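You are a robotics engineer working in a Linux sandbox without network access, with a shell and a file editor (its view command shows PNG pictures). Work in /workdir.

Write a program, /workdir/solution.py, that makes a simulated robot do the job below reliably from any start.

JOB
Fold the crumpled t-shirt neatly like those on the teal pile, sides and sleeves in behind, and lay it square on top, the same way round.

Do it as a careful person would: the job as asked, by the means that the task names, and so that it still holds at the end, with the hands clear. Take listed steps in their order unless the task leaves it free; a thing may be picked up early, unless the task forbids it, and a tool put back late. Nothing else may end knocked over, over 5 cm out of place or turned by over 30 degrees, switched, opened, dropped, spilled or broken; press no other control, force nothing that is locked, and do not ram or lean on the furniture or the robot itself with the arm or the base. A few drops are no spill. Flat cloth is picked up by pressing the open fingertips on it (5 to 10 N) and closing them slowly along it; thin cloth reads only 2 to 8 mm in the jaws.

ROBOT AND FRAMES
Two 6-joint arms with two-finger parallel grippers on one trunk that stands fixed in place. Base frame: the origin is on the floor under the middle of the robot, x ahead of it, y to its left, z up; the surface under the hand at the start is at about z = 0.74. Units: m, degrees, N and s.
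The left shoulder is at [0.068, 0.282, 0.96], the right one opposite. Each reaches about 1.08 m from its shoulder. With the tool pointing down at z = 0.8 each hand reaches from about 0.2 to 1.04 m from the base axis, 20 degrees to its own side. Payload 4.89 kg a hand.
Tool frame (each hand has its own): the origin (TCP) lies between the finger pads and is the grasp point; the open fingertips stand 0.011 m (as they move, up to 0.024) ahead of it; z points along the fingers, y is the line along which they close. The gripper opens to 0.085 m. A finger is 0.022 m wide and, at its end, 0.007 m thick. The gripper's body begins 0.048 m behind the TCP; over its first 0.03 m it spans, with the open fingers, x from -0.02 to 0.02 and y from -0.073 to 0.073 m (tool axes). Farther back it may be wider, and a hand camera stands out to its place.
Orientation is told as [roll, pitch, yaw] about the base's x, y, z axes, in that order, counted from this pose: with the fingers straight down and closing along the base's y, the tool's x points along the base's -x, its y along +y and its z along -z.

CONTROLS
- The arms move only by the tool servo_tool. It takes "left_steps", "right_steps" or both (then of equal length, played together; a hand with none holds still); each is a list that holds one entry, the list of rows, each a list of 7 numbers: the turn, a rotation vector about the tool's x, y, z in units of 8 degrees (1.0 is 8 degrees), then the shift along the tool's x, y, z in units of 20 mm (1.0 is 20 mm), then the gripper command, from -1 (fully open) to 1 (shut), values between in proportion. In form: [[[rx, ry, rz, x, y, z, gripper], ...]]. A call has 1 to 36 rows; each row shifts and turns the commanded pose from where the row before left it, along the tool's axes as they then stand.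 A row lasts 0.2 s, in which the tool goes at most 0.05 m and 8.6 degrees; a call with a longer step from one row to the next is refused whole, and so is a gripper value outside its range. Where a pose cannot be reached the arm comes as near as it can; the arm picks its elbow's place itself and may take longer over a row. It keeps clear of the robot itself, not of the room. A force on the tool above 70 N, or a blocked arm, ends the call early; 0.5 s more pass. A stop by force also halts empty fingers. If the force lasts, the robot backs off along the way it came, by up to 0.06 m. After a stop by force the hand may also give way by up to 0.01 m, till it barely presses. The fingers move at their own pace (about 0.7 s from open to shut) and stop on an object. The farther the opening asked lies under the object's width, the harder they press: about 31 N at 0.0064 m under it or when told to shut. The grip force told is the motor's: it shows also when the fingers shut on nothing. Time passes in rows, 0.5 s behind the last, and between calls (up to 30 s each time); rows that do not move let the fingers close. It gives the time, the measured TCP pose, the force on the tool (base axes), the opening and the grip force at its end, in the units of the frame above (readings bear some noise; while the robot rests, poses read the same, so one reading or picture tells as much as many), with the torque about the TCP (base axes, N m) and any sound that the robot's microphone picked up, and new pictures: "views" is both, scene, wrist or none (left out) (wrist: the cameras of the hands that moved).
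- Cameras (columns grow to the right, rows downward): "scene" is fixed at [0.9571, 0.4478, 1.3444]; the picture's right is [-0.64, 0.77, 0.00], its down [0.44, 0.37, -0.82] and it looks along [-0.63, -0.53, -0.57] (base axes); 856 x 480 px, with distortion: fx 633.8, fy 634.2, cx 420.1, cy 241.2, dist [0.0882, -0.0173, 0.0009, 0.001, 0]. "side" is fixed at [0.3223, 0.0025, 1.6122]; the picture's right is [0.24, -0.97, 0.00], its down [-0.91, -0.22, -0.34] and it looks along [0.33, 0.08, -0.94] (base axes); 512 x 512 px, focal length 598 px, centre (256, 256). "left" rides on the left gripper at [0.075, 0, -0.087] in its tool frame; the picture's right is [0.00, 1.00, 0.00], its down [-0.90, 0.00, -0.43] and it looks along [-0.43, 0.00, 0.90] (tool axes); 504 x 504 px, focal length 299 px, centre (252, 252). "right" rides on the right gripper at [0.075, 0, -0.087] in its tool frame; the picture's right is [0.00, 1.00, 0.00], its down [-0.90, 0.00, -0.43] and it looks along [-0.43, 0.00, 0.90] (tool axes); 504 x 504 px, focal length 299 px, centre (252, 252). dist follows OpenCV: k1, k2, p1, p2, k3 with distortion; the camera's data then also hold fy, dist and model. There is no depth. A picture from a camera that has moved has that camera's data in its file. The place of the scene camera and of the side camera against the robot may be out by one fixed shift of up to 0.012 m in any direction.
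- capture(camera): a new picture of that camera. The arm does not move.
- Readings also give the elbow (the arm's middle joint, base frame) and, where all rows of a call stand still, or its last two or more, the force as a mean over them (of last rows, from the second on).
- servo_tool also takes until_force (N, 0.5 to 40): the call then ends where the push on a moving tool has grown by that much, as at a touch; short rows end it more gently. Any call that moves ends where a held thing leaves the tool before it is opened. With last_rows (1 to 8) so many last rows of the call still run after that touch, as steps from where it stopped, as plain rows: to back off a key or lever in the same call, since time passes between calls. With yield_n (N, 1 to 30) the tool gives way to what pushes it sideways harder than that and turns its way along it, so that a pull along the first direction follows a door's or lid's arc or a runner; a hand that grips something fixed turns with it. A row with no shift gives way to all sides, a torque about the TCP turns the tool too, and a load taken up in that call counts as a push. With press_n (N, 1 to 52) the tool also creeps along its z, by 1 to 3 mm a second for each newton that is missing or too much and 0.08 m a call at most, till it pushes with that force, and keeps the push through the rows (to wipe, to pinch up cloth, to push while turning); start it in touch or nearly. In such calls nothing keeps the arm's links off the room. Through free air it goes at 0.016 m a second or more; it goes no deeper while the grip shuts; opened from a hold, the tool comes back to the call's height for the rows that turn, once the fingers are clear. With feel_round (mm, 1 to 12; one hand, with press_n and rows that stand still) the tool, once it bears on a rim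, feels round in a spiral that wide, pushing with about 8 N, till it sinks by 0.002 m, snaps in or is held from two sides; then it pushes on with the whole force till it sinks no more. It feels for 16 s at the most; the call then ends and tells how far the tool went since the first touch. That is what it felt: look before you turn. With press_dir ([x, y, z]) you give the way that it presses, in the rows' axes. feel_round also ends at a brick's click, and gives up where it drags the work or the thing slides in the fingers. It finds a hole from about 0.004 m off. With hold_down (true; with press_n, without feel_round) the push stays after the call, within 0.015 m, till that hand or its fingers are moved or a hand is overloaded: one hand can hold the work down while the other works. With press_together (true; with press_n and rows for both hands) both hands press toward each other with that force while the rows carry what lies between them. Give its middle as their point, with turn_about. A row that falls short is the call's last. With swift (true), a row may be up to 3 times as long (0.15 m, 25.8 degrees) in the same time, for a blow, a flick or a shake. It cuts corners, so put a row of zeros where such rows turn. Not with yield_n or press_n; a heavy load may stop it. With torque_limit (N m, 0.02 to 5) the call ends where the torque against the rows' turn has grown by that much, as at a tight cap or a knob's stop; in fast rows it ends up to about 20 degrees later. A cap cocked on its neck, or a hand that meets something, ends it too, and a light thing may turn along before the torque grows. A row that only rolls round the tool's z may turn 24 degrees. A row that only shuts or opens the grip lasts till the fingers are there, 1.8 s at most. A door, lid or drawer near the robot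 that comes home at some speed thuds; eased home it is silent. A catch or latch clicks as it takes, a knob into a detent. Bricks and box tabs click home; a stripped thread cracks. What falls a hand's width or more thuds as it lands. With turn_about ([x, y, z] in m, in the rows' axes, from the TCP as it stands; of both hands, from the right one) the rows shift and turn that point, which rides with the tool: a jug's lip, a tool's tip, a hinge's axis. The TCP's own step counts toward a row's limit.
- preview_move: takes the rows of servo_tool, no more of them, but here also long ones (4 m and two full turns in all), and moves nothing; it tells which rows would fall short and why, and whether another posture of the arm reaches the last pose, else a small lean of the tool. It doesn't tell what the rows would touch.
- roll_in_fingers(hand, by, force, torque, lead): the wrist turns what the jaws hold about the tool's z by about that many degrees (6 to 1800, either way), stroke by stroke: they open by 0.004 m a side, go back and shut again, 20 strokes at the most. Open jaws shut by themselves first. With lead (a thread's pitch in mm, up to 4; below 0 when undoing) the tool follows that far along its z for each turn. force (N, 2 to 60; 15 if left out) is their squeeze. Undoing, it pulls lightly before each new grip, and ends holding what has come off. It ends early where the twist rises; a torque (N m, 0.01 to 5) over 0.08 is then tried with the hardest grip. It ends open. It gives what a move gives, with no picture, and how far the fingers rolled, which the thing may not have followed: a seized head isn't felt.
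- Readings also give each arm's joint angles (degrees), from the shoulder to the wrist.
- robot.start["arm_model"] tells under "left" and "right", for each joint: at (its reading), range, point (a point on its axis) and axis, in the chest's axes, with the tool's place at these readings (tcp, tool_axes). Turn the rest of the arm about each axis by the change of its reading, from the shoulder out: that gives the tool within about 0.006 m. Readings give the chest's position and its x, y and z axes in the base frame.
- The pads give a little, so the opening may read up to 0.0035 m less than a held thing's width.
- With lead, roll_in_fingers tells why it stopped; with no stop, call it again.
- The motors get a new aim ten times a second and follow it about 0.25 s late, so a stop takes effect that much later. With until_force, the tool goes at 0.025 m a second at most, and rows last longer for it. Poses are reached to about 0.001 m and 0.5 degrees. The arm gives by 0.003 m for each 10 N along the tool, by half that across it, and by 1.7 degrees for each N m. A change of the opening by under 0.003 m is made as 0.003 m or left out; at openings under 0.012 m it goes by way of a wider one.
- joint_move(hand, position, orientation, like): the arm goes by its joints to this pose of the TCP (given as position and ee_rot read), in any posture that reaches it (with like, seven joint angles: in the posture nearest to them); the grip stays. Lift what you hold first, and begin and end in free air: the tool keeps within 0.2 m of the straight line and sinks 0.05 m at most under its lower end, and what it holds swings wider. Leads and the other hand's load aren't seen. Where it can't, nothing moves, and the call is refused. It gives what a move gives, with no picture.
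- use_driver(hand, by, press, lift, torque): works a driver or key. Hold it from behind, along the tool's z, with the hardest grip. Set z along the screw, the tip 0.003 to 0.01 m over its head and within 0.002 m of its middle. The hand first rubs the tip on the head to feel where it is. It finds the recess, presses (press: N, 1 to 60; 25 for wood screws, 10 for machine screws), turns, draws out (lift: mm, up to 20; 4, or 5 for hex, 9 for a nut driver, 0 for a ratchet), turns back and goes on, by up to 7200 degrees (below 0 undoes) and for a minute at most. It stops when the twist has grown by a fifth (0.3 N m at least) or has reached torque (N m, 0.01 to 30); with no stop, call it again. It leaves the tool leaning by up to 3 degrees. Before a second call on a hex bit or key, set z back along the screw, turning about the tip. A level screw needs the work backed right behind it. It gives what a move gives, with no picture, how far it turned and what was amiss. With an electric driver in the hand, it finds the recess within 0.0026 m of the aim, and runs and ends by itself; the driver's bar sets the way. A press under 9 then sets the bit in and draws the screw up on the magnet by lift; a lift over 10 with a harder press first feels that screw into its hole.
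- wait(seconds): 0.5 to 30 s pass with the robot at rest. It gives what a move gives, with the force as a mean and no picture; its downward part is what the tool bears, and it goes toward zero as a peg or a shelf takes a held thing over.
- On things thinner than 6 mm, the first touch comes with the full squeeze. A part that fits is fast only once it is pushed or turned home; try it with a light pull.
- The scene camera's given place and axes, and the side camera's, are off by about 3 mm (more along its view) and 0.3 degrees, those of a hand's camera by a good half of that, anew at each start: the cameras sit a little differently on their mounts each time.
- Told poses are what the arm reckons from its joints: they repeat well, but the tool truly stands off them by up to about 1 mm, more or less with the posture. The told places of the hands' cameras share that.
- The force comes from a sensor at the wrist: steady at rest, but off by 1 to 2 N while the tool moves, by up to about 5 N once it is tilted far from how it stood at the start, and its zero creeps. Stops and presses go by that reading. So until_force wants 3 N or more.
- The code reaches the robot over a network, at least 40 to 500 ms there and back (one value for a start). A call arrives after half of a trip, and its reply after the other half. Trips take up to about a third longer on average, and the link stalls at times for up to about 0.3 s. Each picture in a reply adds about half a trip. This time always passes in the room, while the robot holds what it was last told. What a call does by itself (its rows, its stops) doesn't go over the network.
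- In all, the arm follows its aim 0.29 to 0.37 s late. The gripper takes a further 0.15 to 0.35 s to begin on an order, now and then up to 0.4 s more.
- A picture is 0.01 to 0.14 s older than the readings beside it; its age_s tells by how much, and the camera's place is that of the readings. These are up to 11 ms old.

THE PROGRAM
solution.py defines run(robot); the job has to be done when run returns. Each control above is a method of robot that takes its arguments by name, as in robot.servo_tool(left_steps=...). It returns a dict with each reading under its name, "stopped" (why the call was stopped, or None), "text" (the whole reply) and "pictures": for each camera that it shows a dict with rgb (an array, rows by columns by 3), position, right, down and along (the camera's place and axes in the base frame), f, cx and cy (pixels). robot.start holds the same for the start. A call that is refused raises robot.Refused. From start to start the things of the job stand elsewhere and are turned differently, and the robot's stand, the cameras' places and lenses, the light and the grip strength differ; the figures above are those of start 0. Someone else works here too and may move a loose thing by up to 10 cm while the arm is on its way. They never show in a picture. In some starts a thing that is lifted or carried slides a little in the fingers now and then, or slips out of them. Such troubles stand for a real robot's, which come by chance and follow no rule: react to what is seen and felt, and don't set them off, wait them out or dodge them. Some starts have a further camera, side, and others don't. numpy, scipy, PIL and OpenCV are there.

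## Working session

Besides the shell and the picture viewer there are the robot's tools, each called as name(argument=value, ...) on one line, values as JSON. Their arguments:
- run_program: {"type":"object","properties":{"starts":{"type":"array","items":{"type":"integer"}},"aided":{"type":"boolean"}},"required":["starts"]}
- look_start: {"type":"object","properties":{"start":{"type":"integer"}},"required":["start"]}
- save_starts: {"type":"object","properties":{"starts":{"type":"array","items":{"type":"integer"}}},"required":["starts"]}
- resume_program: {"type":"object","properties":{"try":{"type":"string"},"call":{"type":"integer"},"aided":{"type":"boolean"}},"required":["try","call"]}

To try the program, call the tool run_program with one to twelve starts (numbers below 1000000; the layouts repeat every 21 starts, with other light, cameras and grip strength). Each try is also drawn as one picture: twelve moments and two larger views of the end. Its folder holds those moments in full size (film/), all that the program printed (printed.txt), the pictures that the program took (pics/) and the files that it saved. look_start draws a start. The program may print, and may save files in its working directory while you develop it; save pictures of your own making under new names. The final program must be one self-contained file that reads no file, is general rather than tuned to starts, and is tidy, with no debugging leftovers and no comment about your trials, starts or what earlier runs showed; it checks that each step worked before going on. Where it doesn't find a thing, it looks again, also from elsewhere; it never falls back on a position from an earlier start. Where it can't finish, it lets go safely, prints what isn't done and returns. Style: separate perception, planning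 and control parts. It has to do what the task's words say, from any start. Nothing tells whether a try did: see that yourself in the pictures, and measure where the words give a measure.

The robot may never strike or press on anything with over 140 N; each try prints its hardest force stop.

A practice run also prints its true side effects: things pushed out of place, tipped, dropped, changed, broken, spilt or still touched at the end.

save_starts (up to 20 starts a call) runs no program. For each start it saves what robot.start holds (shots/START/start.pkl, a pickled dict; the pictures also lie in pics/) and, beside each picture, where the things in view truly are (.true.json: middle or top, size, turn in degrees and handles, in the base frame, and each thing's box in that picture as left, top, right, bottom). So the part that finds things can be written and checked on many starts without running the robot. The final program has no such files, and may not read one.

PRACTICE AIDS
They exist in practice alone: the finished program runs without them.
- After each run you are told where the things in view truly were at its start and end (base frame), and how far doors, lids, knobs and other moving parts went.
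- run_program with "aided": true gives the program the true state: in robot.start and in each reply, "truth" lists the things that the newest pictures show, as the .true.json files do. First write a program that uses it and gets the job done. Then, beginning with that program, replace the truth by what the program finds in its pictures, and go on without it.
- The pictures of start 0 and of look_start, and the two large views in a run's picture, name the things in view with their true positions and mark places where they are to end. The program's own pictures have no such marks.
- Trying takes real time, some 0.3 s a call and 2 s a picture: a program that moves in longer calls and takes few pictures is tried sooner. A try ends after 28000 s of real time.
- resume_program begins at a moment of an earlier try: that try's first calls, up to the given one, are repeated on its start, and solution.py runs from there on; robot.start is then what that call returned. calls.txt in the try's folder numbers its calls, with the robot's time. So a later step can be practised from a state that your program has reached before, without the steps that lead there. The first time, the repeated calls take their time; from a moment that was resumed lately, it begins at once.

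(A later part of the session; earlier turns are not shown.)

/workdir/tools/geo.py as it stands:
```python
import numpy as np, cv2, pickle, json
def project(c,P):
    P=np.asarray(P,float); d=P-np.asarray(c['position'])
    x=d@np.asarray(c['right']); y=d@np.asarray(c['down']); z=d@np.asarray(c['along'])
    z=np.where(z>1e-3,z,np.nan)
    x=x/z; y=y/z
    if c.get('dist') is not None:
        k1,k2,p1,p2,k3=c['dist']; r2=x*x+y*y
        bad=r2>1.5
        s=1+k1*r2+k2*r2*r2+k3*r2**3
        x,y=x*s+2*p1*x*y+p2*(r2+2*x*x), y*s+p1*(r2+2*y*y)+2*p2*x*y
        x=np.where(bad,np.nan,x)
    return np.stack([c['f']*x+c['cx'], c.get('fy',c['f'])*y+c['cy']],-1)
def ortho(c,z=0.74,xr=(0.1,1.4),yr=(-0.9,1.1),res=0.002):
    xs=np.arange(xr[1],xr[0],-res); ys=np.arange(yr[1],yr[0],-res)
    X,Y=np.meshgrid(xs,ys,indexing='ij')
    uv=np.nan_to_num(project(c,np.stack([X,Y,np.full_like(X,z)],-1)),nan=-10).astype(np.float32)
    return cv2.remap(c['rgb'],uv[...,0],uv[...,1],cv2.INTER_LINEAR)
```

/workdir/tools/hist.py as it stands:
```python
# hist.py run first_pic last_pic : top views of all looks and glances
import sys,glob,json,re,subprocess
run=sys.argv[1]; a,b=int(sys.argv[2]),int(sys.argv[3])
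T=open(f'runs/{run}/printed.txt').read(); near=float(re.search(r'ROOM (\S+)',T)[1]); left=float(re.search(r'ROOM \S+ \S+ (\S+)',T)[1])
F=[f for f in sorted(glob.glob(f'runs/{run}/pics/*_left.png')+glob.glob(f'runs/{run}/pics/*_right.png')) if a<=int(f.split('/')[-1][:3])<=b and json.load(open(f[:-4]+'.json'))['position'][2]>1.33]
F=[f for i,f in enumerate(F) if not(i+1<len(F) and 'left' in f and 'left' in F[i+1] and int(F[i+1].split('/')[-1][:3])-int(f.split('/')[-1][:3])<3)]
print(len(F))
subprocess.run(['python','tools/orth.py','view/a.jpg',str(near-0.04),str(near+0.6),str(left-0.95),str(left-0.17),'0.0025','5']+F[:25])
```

View /workdir/runs/033_start53/film.png

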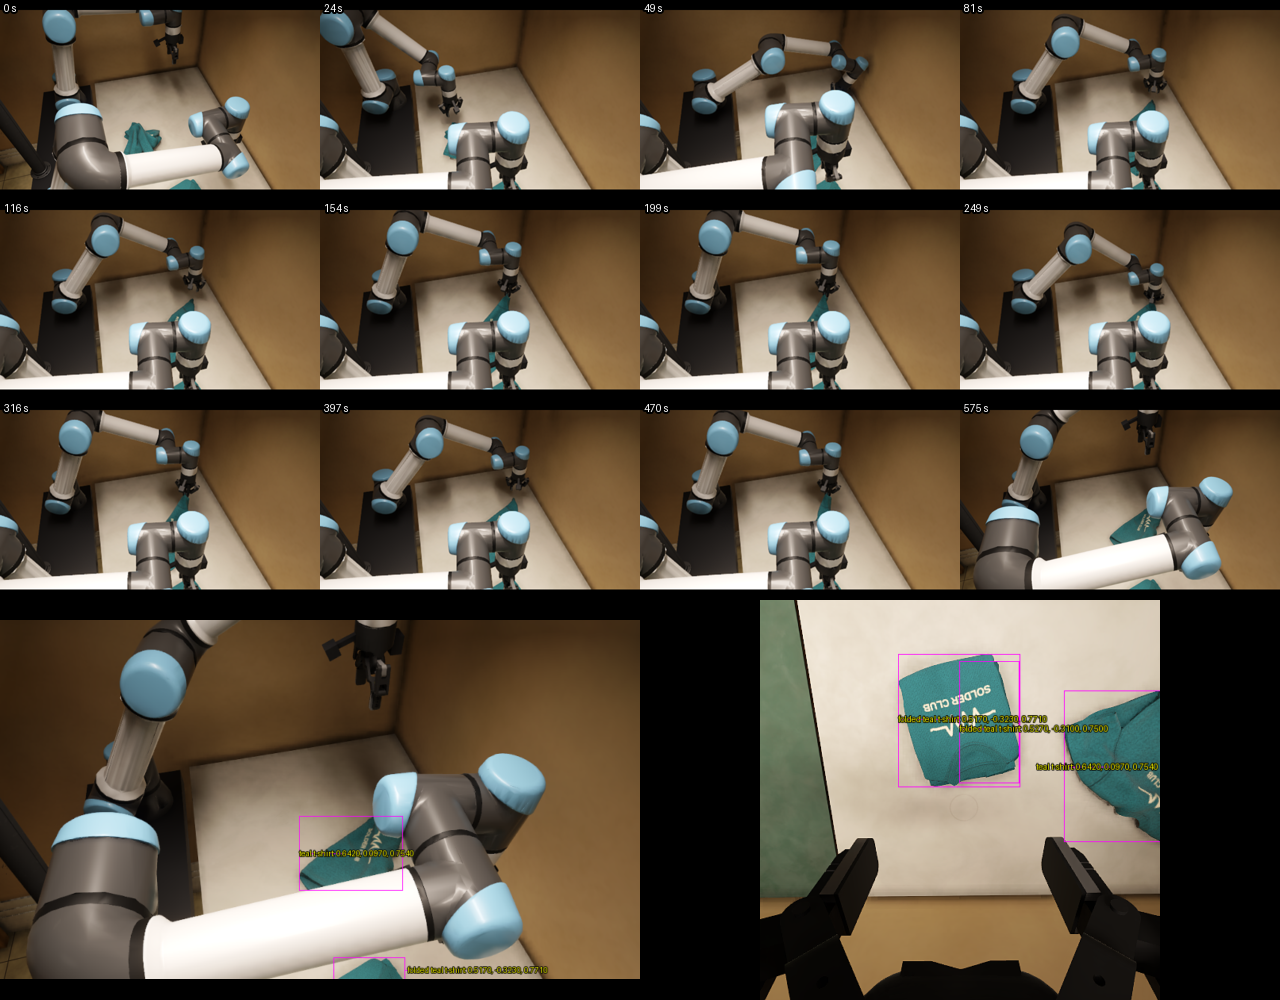

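View /workdir/runs/033_start56/film.png

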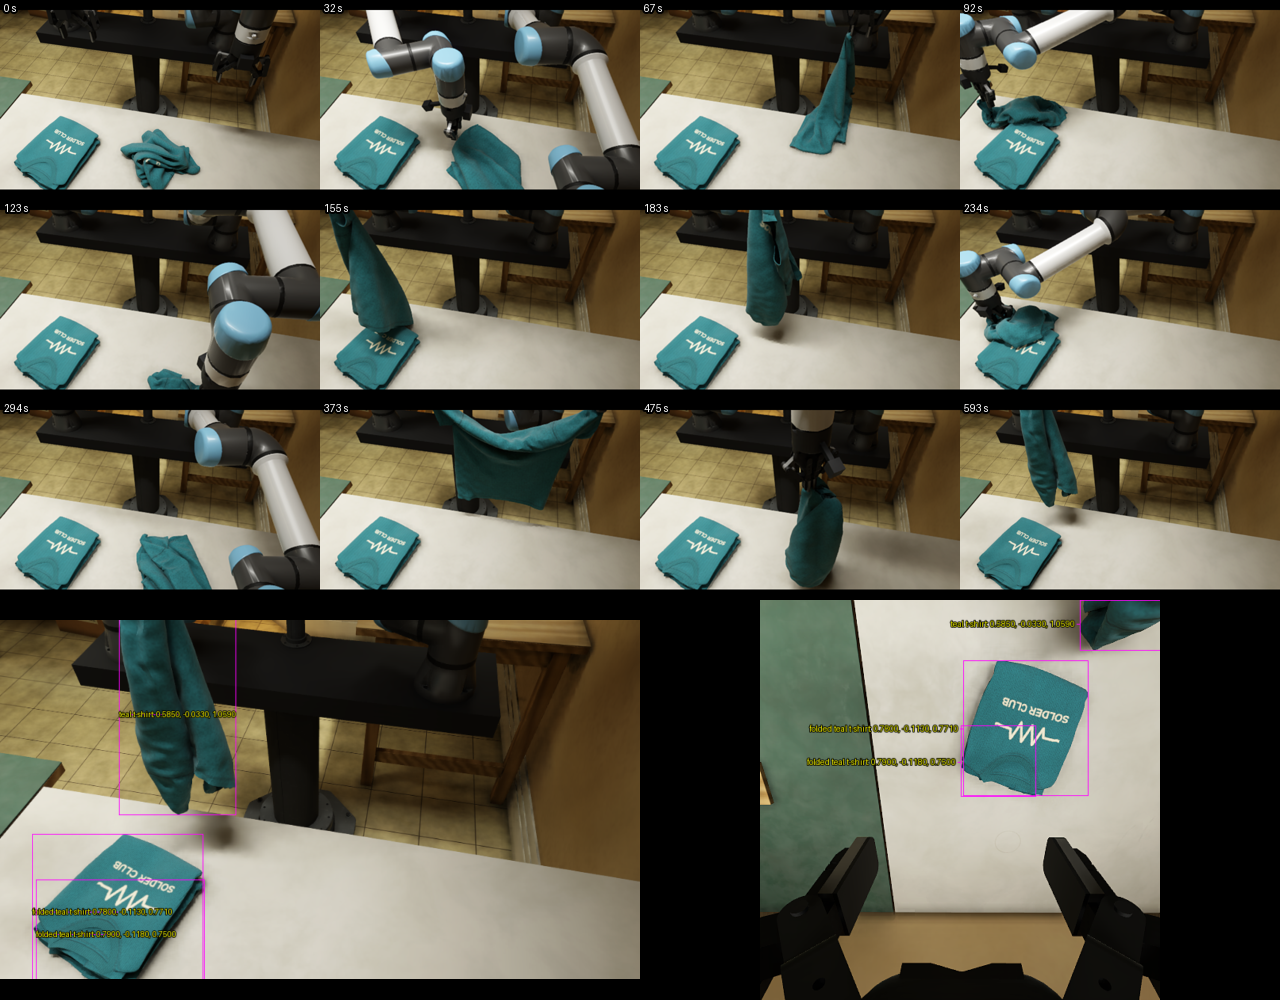

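```bash
cd /workdir; cat tools/mont.py; cat tools/orth.py; ls runs/033_start56/pics/*.png | head -24 | tr '\n' ' '; ls runs/033_start56/film; python3 - <<'E'
import cv2,numpy as np
a=[cv2.imread(f) for f in ['runs/033_start53/pics/001_left.png','runs/027_start11/pics/001_left.png','runs/033_start53/pics/001_right.png']]
cv2.imwrite('view/b.jpg',np.hstack(a))
E
python3 tools/hist.py 033_start46 0 400
```

```text
import sys,cv2,numpy as np
out=sys.argv[1]; cols=int(sys.argv[2]); h=int(sys.argv[3]); ims=[]
for f in sys.argv[4:]:
    im=cv2.imread(f); im=cv2.resize(im,(int(im.shape[1]*h/im.shape[0]),h),interpolation=cv2.INTER_AREA if h<im.shape[0] else cv2.INTER_CUBIC)
    cv2.putText(im,f.split('/')[-1][:-4],(3,14),0,0.5,(0,0,255),1); ims.append(im)
rows=[np.hstack(ims[i:i+cols]) for i in range(0,len(ims),cols)]
W=max(r.shape[1] for r in rows)
cv2.imwrite(out,np.vstack([np.pad(r,((0,0),(0,W-r.shape[1]),(0,0))) for r in rows]),[cv2.IMWRITE_JPEG_QUALITY,90])
import sys; sys.path.insert(0,'tools')
from geo import *
# orth.py out x0 x1 y0 y1 res cols pics...
out=sys.argv[1]; x0,x1,y0,y1,res=map(float,sys.argv[2:7]); cols=int(sys.argv[7]); ims=[]
for f in sys.argv[8:]:
    c=json.load(open(f[:-4]+'.json')); c['rgb']=cv2.imread(f)
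    o=ortho(c,0.743,(x0,x1),(y0,y1),res)
    for x in np.arange(np.ceil(x0*10)/10,x1,0.1):
        r=int((x1-x)/res); cv2.line(o,(0,r),(12,r),(0,0,255),1); cv2.putText(o,f'{x:.1f}',(14,r+4),0,0.4,(0,0,255),1)
        for y in np.arange(np.ceil(y0*10)/10,y1,0.1): cv2.circle(o,(int((y1-y)/res),r),1,(0,0,255),-1)
    for y in np.arange(np.ceil(y0*10)/10,y1,0.1):
        r=int((y1-y)/res); cv2.putText(o,f'{y:.1f}',(r-10,12),0,0.4,(0,0,255),1)
    cv2.putText(o,f.split('/')[-1][:-4],(40,30),0,0.5,(255,0,0),1)
    ims.append(o)
while len(ims)%cols: ims.append(ims[0]*0)
cv2.imwrite(out,np.vstack([np.hstack(ims[i:i+cols]) for i in range(0,len(ims),cols)]),[cv2.IMWRITE_JPEG_QUALITY,90])
runs/033_start56/pics/000_left.png runs/033_start56/pics/000_right.png runs/033_start56/pics/000_scene.png runs/033_start56/pics/000_side.png runs/033_start56/pics/001_left.png runs/033_start56/pics/001_right.png runs/033_start56/pics/002_left.png runs/033_start56/pics/002_right.png runs/033_start56/pics/004_left.png runs/033_start56/pics/004_right.png runs/033_start56/pics/011_right.png runs/033_start56/pics/012_right.png runs/033_start56/pics/028_left.png runs/033_start56/pics/028_right.png runs/033_start56/pics/029_left.png runs/033_start56/pics/029_right.png runs/033_start56/pics/037_left.png runs/033_start56/pics/037_right.png runs/033_start56/pics/038_left.png runs/033_start56/pics/038_right.png runs/033_start56/pics/040_left.png runs/033_start56/pics/040_right.png runs/033_start56/pics/048_left.png runs/033_start56/pics/048_right.png 00_0s.png
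01_32s.png
02_67s.png
03_92s.png
04_123s.png
05_155s.png
06_183s.png
07_234s.png
08_294s.png
09_373s.png
10_475s.png
11_593s.png
21
```

View /workdir/view/b.jpg

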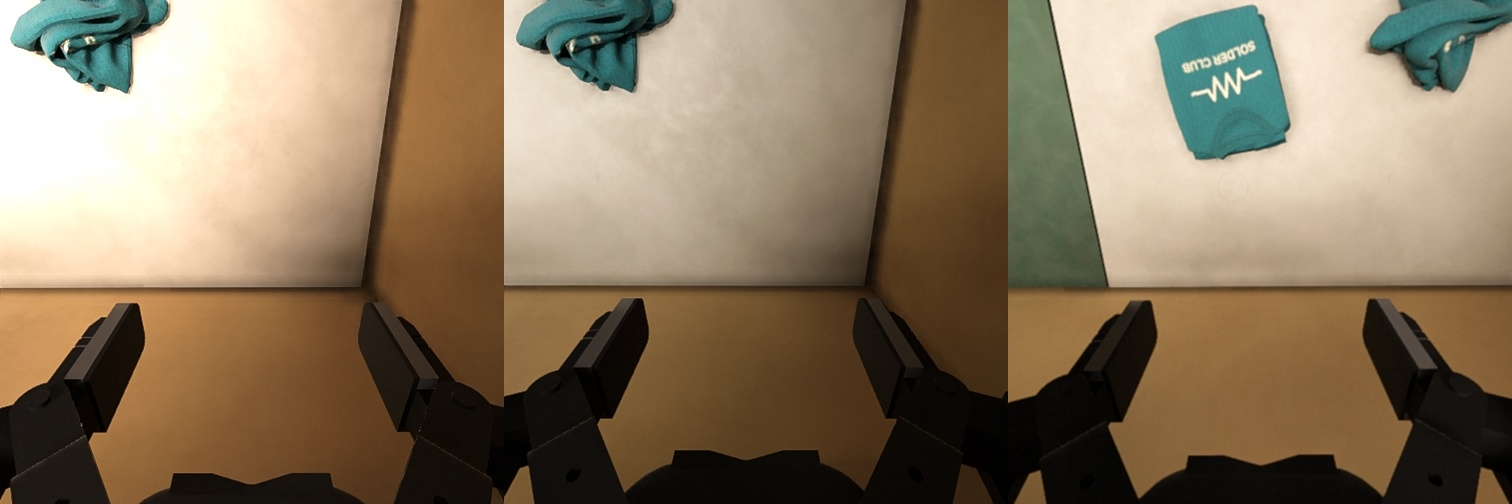

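View /workdir/view/a.jpg

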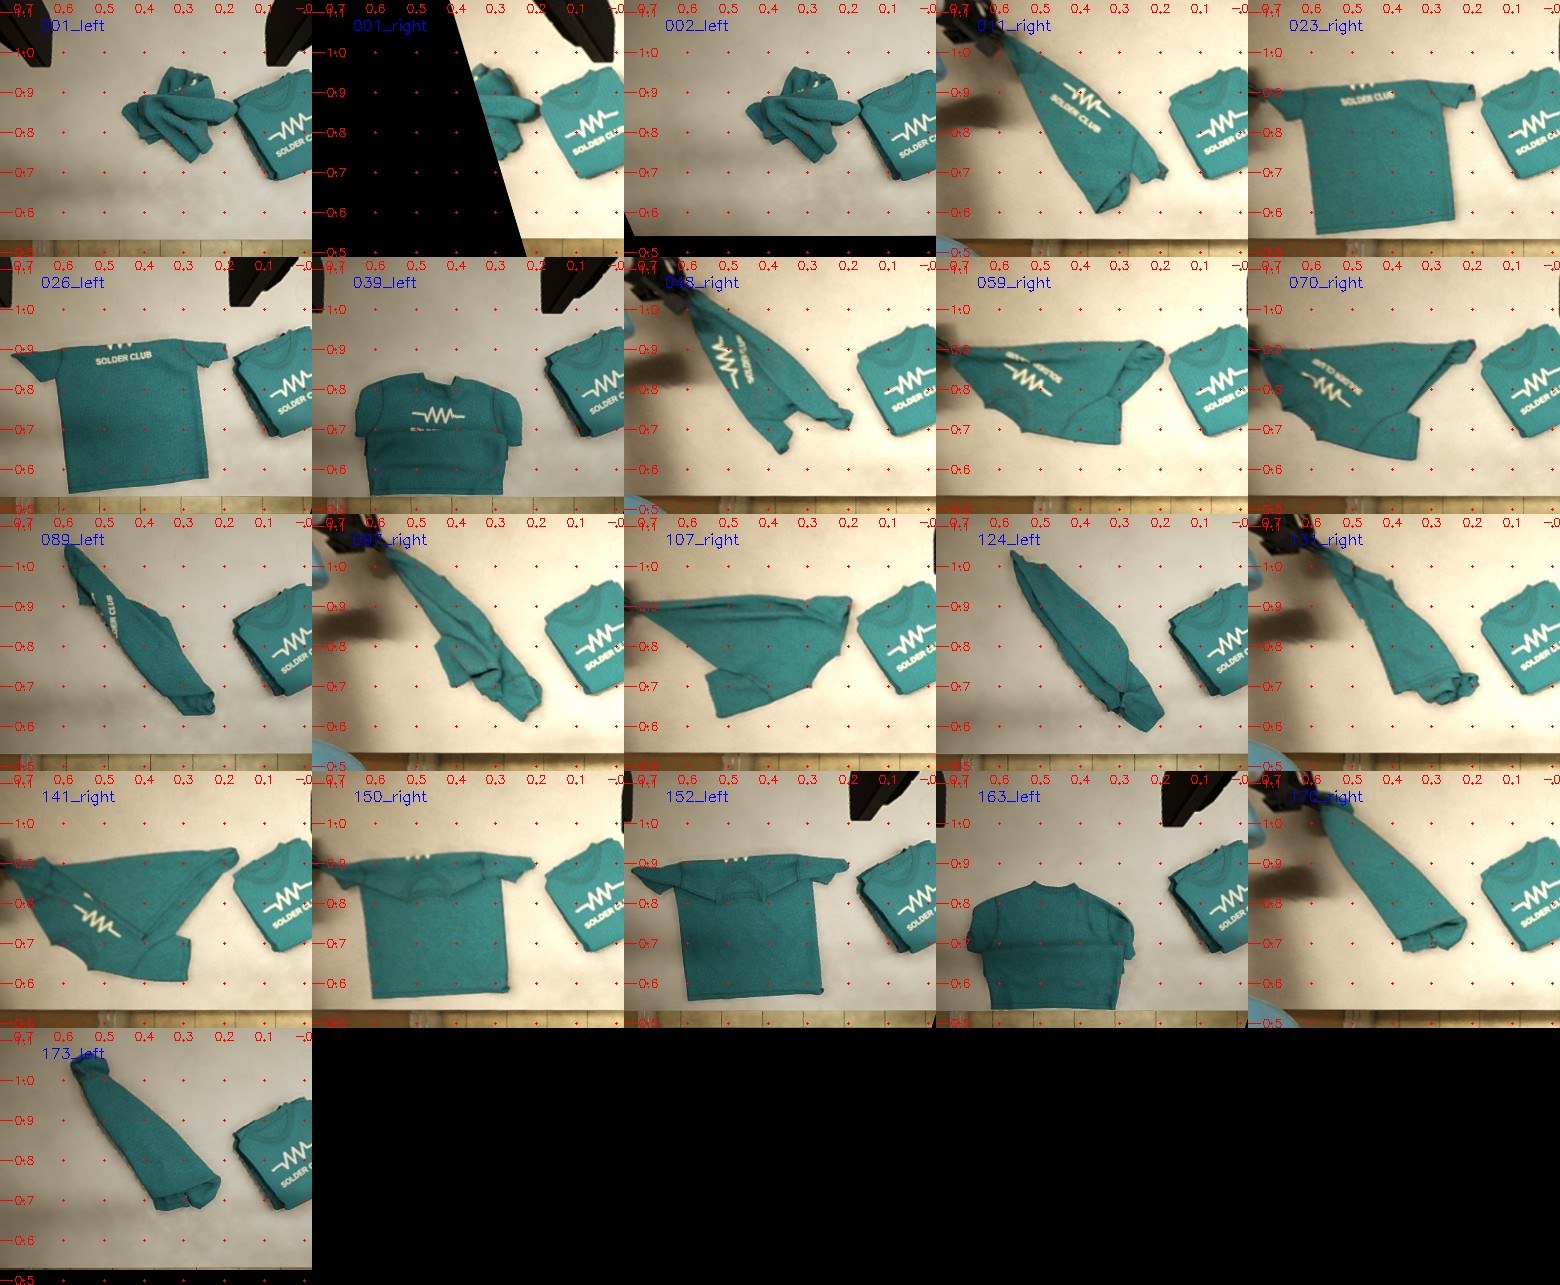

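```bash
cd /workdir; P=runs/033_start56/pics; ls $P/*.png | sed 's/.*\///' | tr '\n' ' '; python3 tools/mont.py view/a.jpg 4 380 $P/011_right.png $P/012_right.png $P/028_left.png $P/029_left.png $P/037_left.png $P/038_left.png $P/040_left.png $P/048_left.png; python3 tools/mont.py view/b.jpg 2 480 runs/033_start56/film/02_67s.png runs/033_start56/film/03_92s.png runs/033_start56/film/09_373s.png runs/033_start56/film/10_475s.png; grep -E '^\[' runs/033_start56/printed.txt | grep -E 'stopped|REACH' | cut -c1-400;  grep -E '^\[' runs/033_start46/printed.txt | sed -n '24,80p' | cut -c1-300
```

```text
000_left.png 000_right.png 000_scene.png 000_side.png 001_left.png 001_right.png 002_left.png 002_right.png 004_left.png 004_right.png 011_right.png 012_right.png 028_left.png 028_right.png 029_left.png 029_right.png 037_left.png 037_right.png 038_left.png 038_right.png 040_left.png 040_right.png 048_left.png 048_right.png 050_left.png 050_right.png 057_right.png 060_left.png 060_right.png 061_left.png 061_right.png 063_left.png 063_right.png 070_left.png 070_right.png 072_left.png 072_right.png 073_left.png 073_right.png 081_right.png 084_left.png 084_right.png 085_left.png 085_right.png 086_left.png 086_right.png 096_left.png 096_right.png 097_left.png 097_right.png 098_left.png 098_right.png 105_right.png 107_left.png 107_right.png 109_left.png 109_right.png 110_left.png 110_right.png 116_right.png 118_right.png 126_right.png 127_right.png 136_right.png 137_right.png 145_right.png 148_left.png 148_right.png 149_left.png 149_right.png 150_left.png 150_right.png 156_left.png 156_right.png 158_left.png 158_right.png 164_right.png 166_left.png 166_right.png 167_left.png 167_right.png 168_left.png 168_right.png 174_right.png 176_left.png 176_right.png 177_left.png 177_right.png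 178_left.png 178_right.png 187_left.png 187_right.png 188_left.png 188_right.png 189_left.png 189_right.png 195_right.png 197_left.png 197_right.png 198_left.png 198_right.png 199_left.png 199_right.png 205_right.png 207_left.png 207_right.png 208_left.png 208_right.png [13] work/shake_out/hang_between_corners/stretch t=46.4 real=528 l [0.544, 0.479, 1.244] [0, 0, 90] F1 g0.0 | r [0.545, 0.007, 1.242] [0, 0, 90] F2 g3.5 stopped in row 11 (left hand): the force on the tool passed its limit at 70 N (the reading
[91] work/shake_out/hang_between_corners/stretch t=313.6 real=2603 l [0.542, 0.476, 1.244] [0, 0, -90] F3 g1.9 | r [0.542, -0.011, 1.244] [0, 0, 90] F3 g2.9 stopped in row 16 (right hand): the force on the tool changed by as much as was asked; the
[99] work/shake_out/hang_between_corners/stretch t=345.3 real=2736 l [0.543, 0.482, 1.245] [0, 0, -90] F2 g1.9 | r [0.545, -0.04, 1.244] [0, 0, 90] F2 g4.5 stopped in row 20 (right hand): the force on the tool changed by as much as was asked; the
[107] work/shake_out/hang_between_corners/stretch t=377.6 real=2887 l [0.543, 0.48, 1.245] [0, 0, -90] F2 g1.9 | r [0.544, -0.048, 1.243] [0, 0, 65] F3 g3.5 stopped in row 22 (right hand): the force on the tool changed by as much as was asked; the
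[114] work/shake_out/grasp_corner/grasp t=402.6 real=3016 l [1.021, -0.082, 1.068] [-30, -72, 2] F3 g40.0 | r [0.603, -0.301, 1.146] [0, 0, 0] F1 g40.3  REACH row 15 (row 15: joint 3 at its end (1 is at the shoulder); short by 0.008 m and 1.0 degrees)
[24] work/spread t=102.1 real=1018 l [0.555, 0.596, 0.768] [0, 0, 0] F2 g3.6 | r [0.556, 0.31, 0.769] [0, 0, 0] F2 g2.9 
[25] work/spread/unpinch/press t=105.2 real=1046 l [0.554, 0.596, 0.765] [0, 0, 0] F0 g44.8 | r [0.556, 0.31, 0.765] [0, 0, 0] F2 g44.1 
[26] work/spread/unpinch t=106.5 real=1053 l [0.554, 0.596, 0.845] [0, 0, 0] F0 g44.8 | r [0.556, 0.31, 0.844] [0, 0, 0] F0 g44.1 
[27] work/look/look t=109.9 real=1056 l [0.675, 0.454, 1.306] [0, 3, 0] F1 g85.1 | r [0.704, 0.044, 1.176] [0, -9, 0] F0 g85.1 
[28] work/shake_out/grasp_corner/grasp t=113.8 real=1061 l [0.758, 0.263, 0.868] [0, 0, -60] F0 g40.1 | r [0.479, -0.36, 1.126] [0, 0, 0] F1 g40.1 
[29] work/shake_out/grasp_corner/grasp/pinch t=115.7 real=1067 l [0.759, 0.265, 0.768] [0, 0, -60] F1 g40.1 | r [0.479, -0.359, 1.126] [0, 0, 0] F1 g40.1 
[30] work/shake_out/grasp_corner/grasp/pinch/press t=118.7 real=1098 l [0.759, 0.265, 0.767] [0, 0, -60] F7 g4.7 | r [0.479, -0.359, 1.126] [0, 0, 0] F1 g40.1 
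[31] work/shake_out/trail t=129.1 real=1209 l [0.885, 0.453, 0.978] [0, 0, 40] F0 g4.7 | r [0.48, -0.36, 1.126] [0, 0, 0] F0 g40.1 
[32] work/shake_out/trail t=131.2 real=1232 l [1.012, 0.567, 0.794] [-9, -15, 41] F1 g4.7 | r [0.48, -0.36, 1.125] [0, 0, 0] F0 g40.1 
[33] work/shake_out/glance t=134.5 real=1262 l [1.011, 0.567, 0.793] [-9, -15, 41] F1 g4.7 | r [0.637, 0.045, 1.303] [16, -3, 0] F1 g85.1 
[34] work/shake_out/grasp_corner/grasp t=138.7 real=1301 l [1.011, 0.566, 0.793] [-9, -15, 41] F0 g4.7 | r [0.733, 0.208, 0.87] [0, -8, 100] F1 g40.1 
[35] work/shake_out/grasp_corner/grasp/pinch t=140.6 real=1320 l [1.011, 0.566, 0.793] [-9, -15, 41] F1 g4.7 | r [0.732, 0.208, 0.77] [0, -8, 100] F2 g40.1 
[36] work/shake_out/grasp_corner/grasp/pinch/press t=144.2 real=1359 l [1.011, 0.566, 0.794] [-9, -15, 41] F1 g4.7 | r [0.732, 0.208, 0.768] [-1, -8, 100] F6 g3.6 
[37] work/shake_out/hang_between_corners t=152.0 real=1452 l [0.544, 0.669, 1.245] [0, 0, 90] F0 g4.4 | r [0.54, 0.232, 1.241] [-10, -14, 92] F1 g3.2 
[38] work/shake_out/hang_between_corners/stretch t=155.7 real=1488 l [0.544, 0.668, 1.245] [0, 0, 90] F3 g4.4 | r [0.54, 0.169, 1.24] [-10, -14, 92] F2 g3.2 stopped in row 15 (right hand): the force on the tool changed by as much as was asked; the
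[39] work/shake_out/hang_between_corners t=161.4 real=1551 l [0.881, 0.694, 0.795] [0, 0, 90] F2 g4.4 | r [0.871, 0.202, 0.814] [-30, -21, 96] F2 g3.2 
[40] work/shake_out/release t=164.3 real=1582 l [0.881, 0.694, 0.795] [0, 0, 90] F0 g4.4 | r [0.871, 0.202, 0.884] [-30, -21, 96] F2 g35.2 
[41] work/shake_out/glance t=168.0 real=1615 l [0.881, 0.694, 0.795] [0, 0, 90] F1 g4.4 | r [0.65, 0.041, 1.303] [22, -1, 0] F1 g84.7 
[42] work/shake_out/grasp_corner/grasp t=172.4 real=1654 l [0.881, 0.694, 0.795] [0, 0, 90] F0 g4.4 | r [0.86, 0.208, 0.868] [0, 45, -103] F2 g40.1 
[43] work/shake_out/grasp_corner/grasp/pinch t=174.3 real=1671 l [0.881, 0.694, 0.795] [0, 0, 90] F0 g4.4 | r [0.86, 0.208, 0.77] [1, 45, -103] F6 g40.1 
[44] work/shake_out/grasp_corner/grasp/pinch/press t=184.4 real=1762 l [0.881, 0.694, 0.795] [0, 0, 90] F1 g4.4 | r [0.861, 0.208, 0.768] [0, 45, -103] F7 g3.6 
[45] work/shake_out/hang_between_corners t=192.1 real=1825 l [0.543, 0.669, 1.246] [0, 0, 90] F1 g4.4 | r [0.54, 0.232, 1.243] [10, 14, -89] F1 g3.6 
[46] work/shake_out/hang_between_corners/stretch t=197.5 real=1857 l [0.543, 0.667, 1.246] [0, 0, 90] F3 g4.4 | r [0.539, 0.128, 1.242] [10, 14, -89] F3 g3.6 stopped in row 24 (right hand): the force on the tool changed by as much as was asked; the
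[47] work/shake_out/hang_between_corners t=203.1 real=1893 l [0.883, 0.703, 0.796] [0, 0, 90] F2 g4.4 | r [0.874, 0.176, 0.816] [25, 17, -86] F2 g3.6 
[48] work/shake_out/release t=205.8 real=1906 l [0.882, 0.704, 0.796] [0, 0, 90] F1 g4.4 | r [0.874, 0.175, 0.885] [25, 17, -86] F1 g34.8 
[49] work/shake_out/glance t=209.4 real=1926 l [0.882, 0.704, 0.796] [0, 0, 90] F1 g4.4 | r [0.653, 0.04, 1.304] [22, 0, 0] F1 g85.1 
[50] work/shake_out/grasp_corner/grasp t=214.2 real=1952 l [0.882, 0.704, 0.796] [0, 0, 90] F1 g4.4 | r [0.897, 0.198, 0.865] [4, 50, -111] F2 g40.5 
[51] work/shake_out/grasp_corner/grasp/pinch t=216.0 real=1960 l [0.882, 0.704, 0.796] [0, 0, 90] F1 g4.4 | r [0.901, 0.199, 0.769] [0, 45, -112] F2 g40.5 
[52] work/shake_out/grasp_corner/grasp/pinch/press t=219.3 real=1976 l [0.882, 0.704, 0.796] [0, 0, 90] F0 g4.4 | r [0.901, 0.2, 0.766] [0, 45, -112] F7 g3.6 
[53] work/shake_out/hang_between_corners t=226.5 real=2022 l [0.656, 0.681, 1.146] [0, 0, 90] F1 g4.4 | r [0.673, 0.211, 1.112] [-40, 45, -149] F2 g3.6  REACH row 14 (row 14: joint 6 at its end (1 is at the shoulder); short by 0.016 m and 7.0 degrees)
[54] work/put_down/release t=229.4 real=2040 l [0.656, 0.681, 1.146] [0, 0, 90] F1 g4.4 | r [0.673, 0.21, 1.182] [-40, 45, -149] F2 g35.5 
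[55] work/put_down/lay_aside/trail t=240.0 real=2088 l [0.599, 0.216, 1.366] [0, 0, 40] F1 g4.4 | r [0.481, -0.36, 1.123] [0, 0, 0] F1 g35.5 
[56] work/put_down/lay_aside/trail t=244.5 real=2114 l [1.013, 0.566, 0.795] [-10, -15, 41] F0 g4.4 | r [0.48, -0.36, 1.125] [0, 0, 0] F1 g35.5 
[57] work/put_down/lay_aside/release t=247.4 real=2127 l [1.013, 0.566, 0.864] [-10, -15, 41] F1 g35.2 | r [0.48, -0.36, 1.125] [0, 0, 0] F1 g35.5 
[58] work/put_down/let_go t=248.5 real=2128 l [1.013, 0.566, 0.864] [-10, -15, 41] F1 g35.2 | r [0.48, -0.36, 1.125] [0, 0, 0] F1 g35.5 
[59] work/put_down/let_go t=251.2 real=2129 l [1.013, 0.566, 0.924] [-10, -15, 41] F0 g40.5 | r [0.48, -0.36, 1.125] [0, 0, 0] F1 g40.5 
[60] work/put_down/let_go t=256.0 real=2132 l [0.479, 0.361, 1.126] [0, 0, 0] F1 g40.5 | r [0.48, -0.36, 1.125] [0, 0, 0] F1 g40.5 
[61] work/put_down/let_go t=257.1 real=2134 l [0.479, 0.361, 1.126] [0, 0, 0] F1 g40.5 | r [0.48, -0.36, 1.125] [0, 0, 0] F1 g40.5 
[62] work/put_down/let_go t=259.1 real=2135 l [0.48, 0.36, 1.123] [0, 0, 0] F1 g40.5 | r [0.48, -0.36, 1.125] [0, 0, 0] F1 g40.5 
[63] work/look/look t=262.2 real=2137 l [0.701, 0.324, 1.304] [0, 2, 0] F1 g84.7 | r [0.705, 0.044, 1.175] [0, -9, 0] F1 g85.1 
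[64] work/look/look t=264.4 real=2140 l [0.682, 0.405, 1.365] [0, -6, 0] F0 g84.7 | r [0.7, 0.04, 1.175] [0, -9, 0] F1 g85.1 
[65] work/shake_out/grasp_corner/grasp t=268.4 real=2143 l [0.648, 0.244, 0.867] [0, 0, 49] F1 g40.1 | r [0.48, -0.361, 1.125] [0, 0, 0] F1 g40.5 
[66] work/shake_out/grasp_corner/grasp/pinch t=270.4 real=2148 l [0.648, 0.245, 0.768] [0, 0, 49] F1 g40.1 | r [0.481, -0.36, 1.125] [0, 0, 0] F1 g40.5 
[67] work/shake_out/grasp_corner/grasp/pinch/press t=273.5 real=2166 l [0.649, 0.245, 0.766] [0, 0, 49] F6 g4.4 | r [0.48, -0.36, 1.125] [0, 0, 0] F0 g40.5 
[68] work/shake_out/trail t=284.2 real=2232 l [0.604, 0.197, 1.362] [-1, 0, -140] F2 g4.0 | r [0.48, -0.359, 1.125] [0, 0, 0] F1 g40.5 
[69] work/shake_out/trail t=288.7 real=2255 l [1.016, 0.549, 0.796] [10, 15, -139] F1 g4.0 | r [0.479, -0.36, 1.125] [0, 0, 0] F1 g40.5 
[70] work/shake_out/glance t=291.8 real=2272 l [1.016, 0.549, 0.796] [10, 15, -139] F1 g4.0 | r [0.619, 0.044, 1.303] [15, -5, -1] F1 g85.1 
[71] work/shake_out/grasp_corner/grasp t=295.5 real=2292 l [1.016, 0.549, 0.796] [10, 15, -139] F0 g4.0 | r [0.682, 0.211, 0.869] [0, 0, 85] F1 g40.5 
[72] work/shake_out/grasp_corner/grasp/pinch t=297.3 real=2302 l [1.016, 0.549, 0.796] [10, 15, -139] F0 g4.0 | r [0.682, 0.209, 0.77] [0, 0, 85] F5 g40.9 
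[73] work/shake_out/grasp_corner/grasp/pinch/press t=305.0 real=2356 l [1.016, 0.549, 0.796] [10, 15, -139] F0 g4.0 | r [0.683, 0.209, 0.77] [0, 0, 85] F6 g7.2 
[74] work/shake_out/hang_between_corners t=312.3 real=2411 l [0.54, 0.676, 1.241] [0, 0, -90] F1 g4.0 | r [0.538, 0.238, 1.24] [-10, -14, 91] F1 g4.0 
[75] work/shake_out/hang_between_corners/stretch t=317.4 real=2439 l [0.54, 0.674, 1.241] [0, 0, -90] F2 g4.0 | r [0.54, 0.141, 1.24] [-11, -14, 91] F3 g4.0 stopped in row 22 (right hand): the force on the tool changed by as much as was asked; the
[76] work/shake_out/hang_between_corners t=323.0 real=2475 l [0.882, 0.708, 0.795] [0, 0, -90] F2 g4.0 | r [0.872, 0.187, 0.814] [-25, -18, 94] F2 g4.0 
[77] work/shake_out/release t=325.7 real=2488 l [0.882, 0.709, 0.795] [0, 0, -90] F1 g4.0 | r [0.871, 0.187, 0.885] [-25, -18, 94] F1 g35.2 
[78] work/shake_out/glance t=329.4 real=2508 l [0.882, 0.708, 0.795] [0, 0, -90] F1 g4.0 | r [0.651, 0.039, 1.303] [22, -1, 0] F1 g85.1 
[79] work/shake_out/grasp_corner/grasp t=334.1 real=2534 l [0.882, 0.709, 0.795] [0, 0, -90] F1 g4.0 | r [0.897, 0.198, 0.866] [0, 45, -117] F2 g39.5 
[80] work/shake_out/grasp_corner/grasp/pinch t=335.9 real=2544 l [0.882, 0.709, 0.795] [0, 0, -90] F1 g4.0 | r [0.9, 0.2, 0.769] [-1, 45, -117] F3 g39.5 
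```

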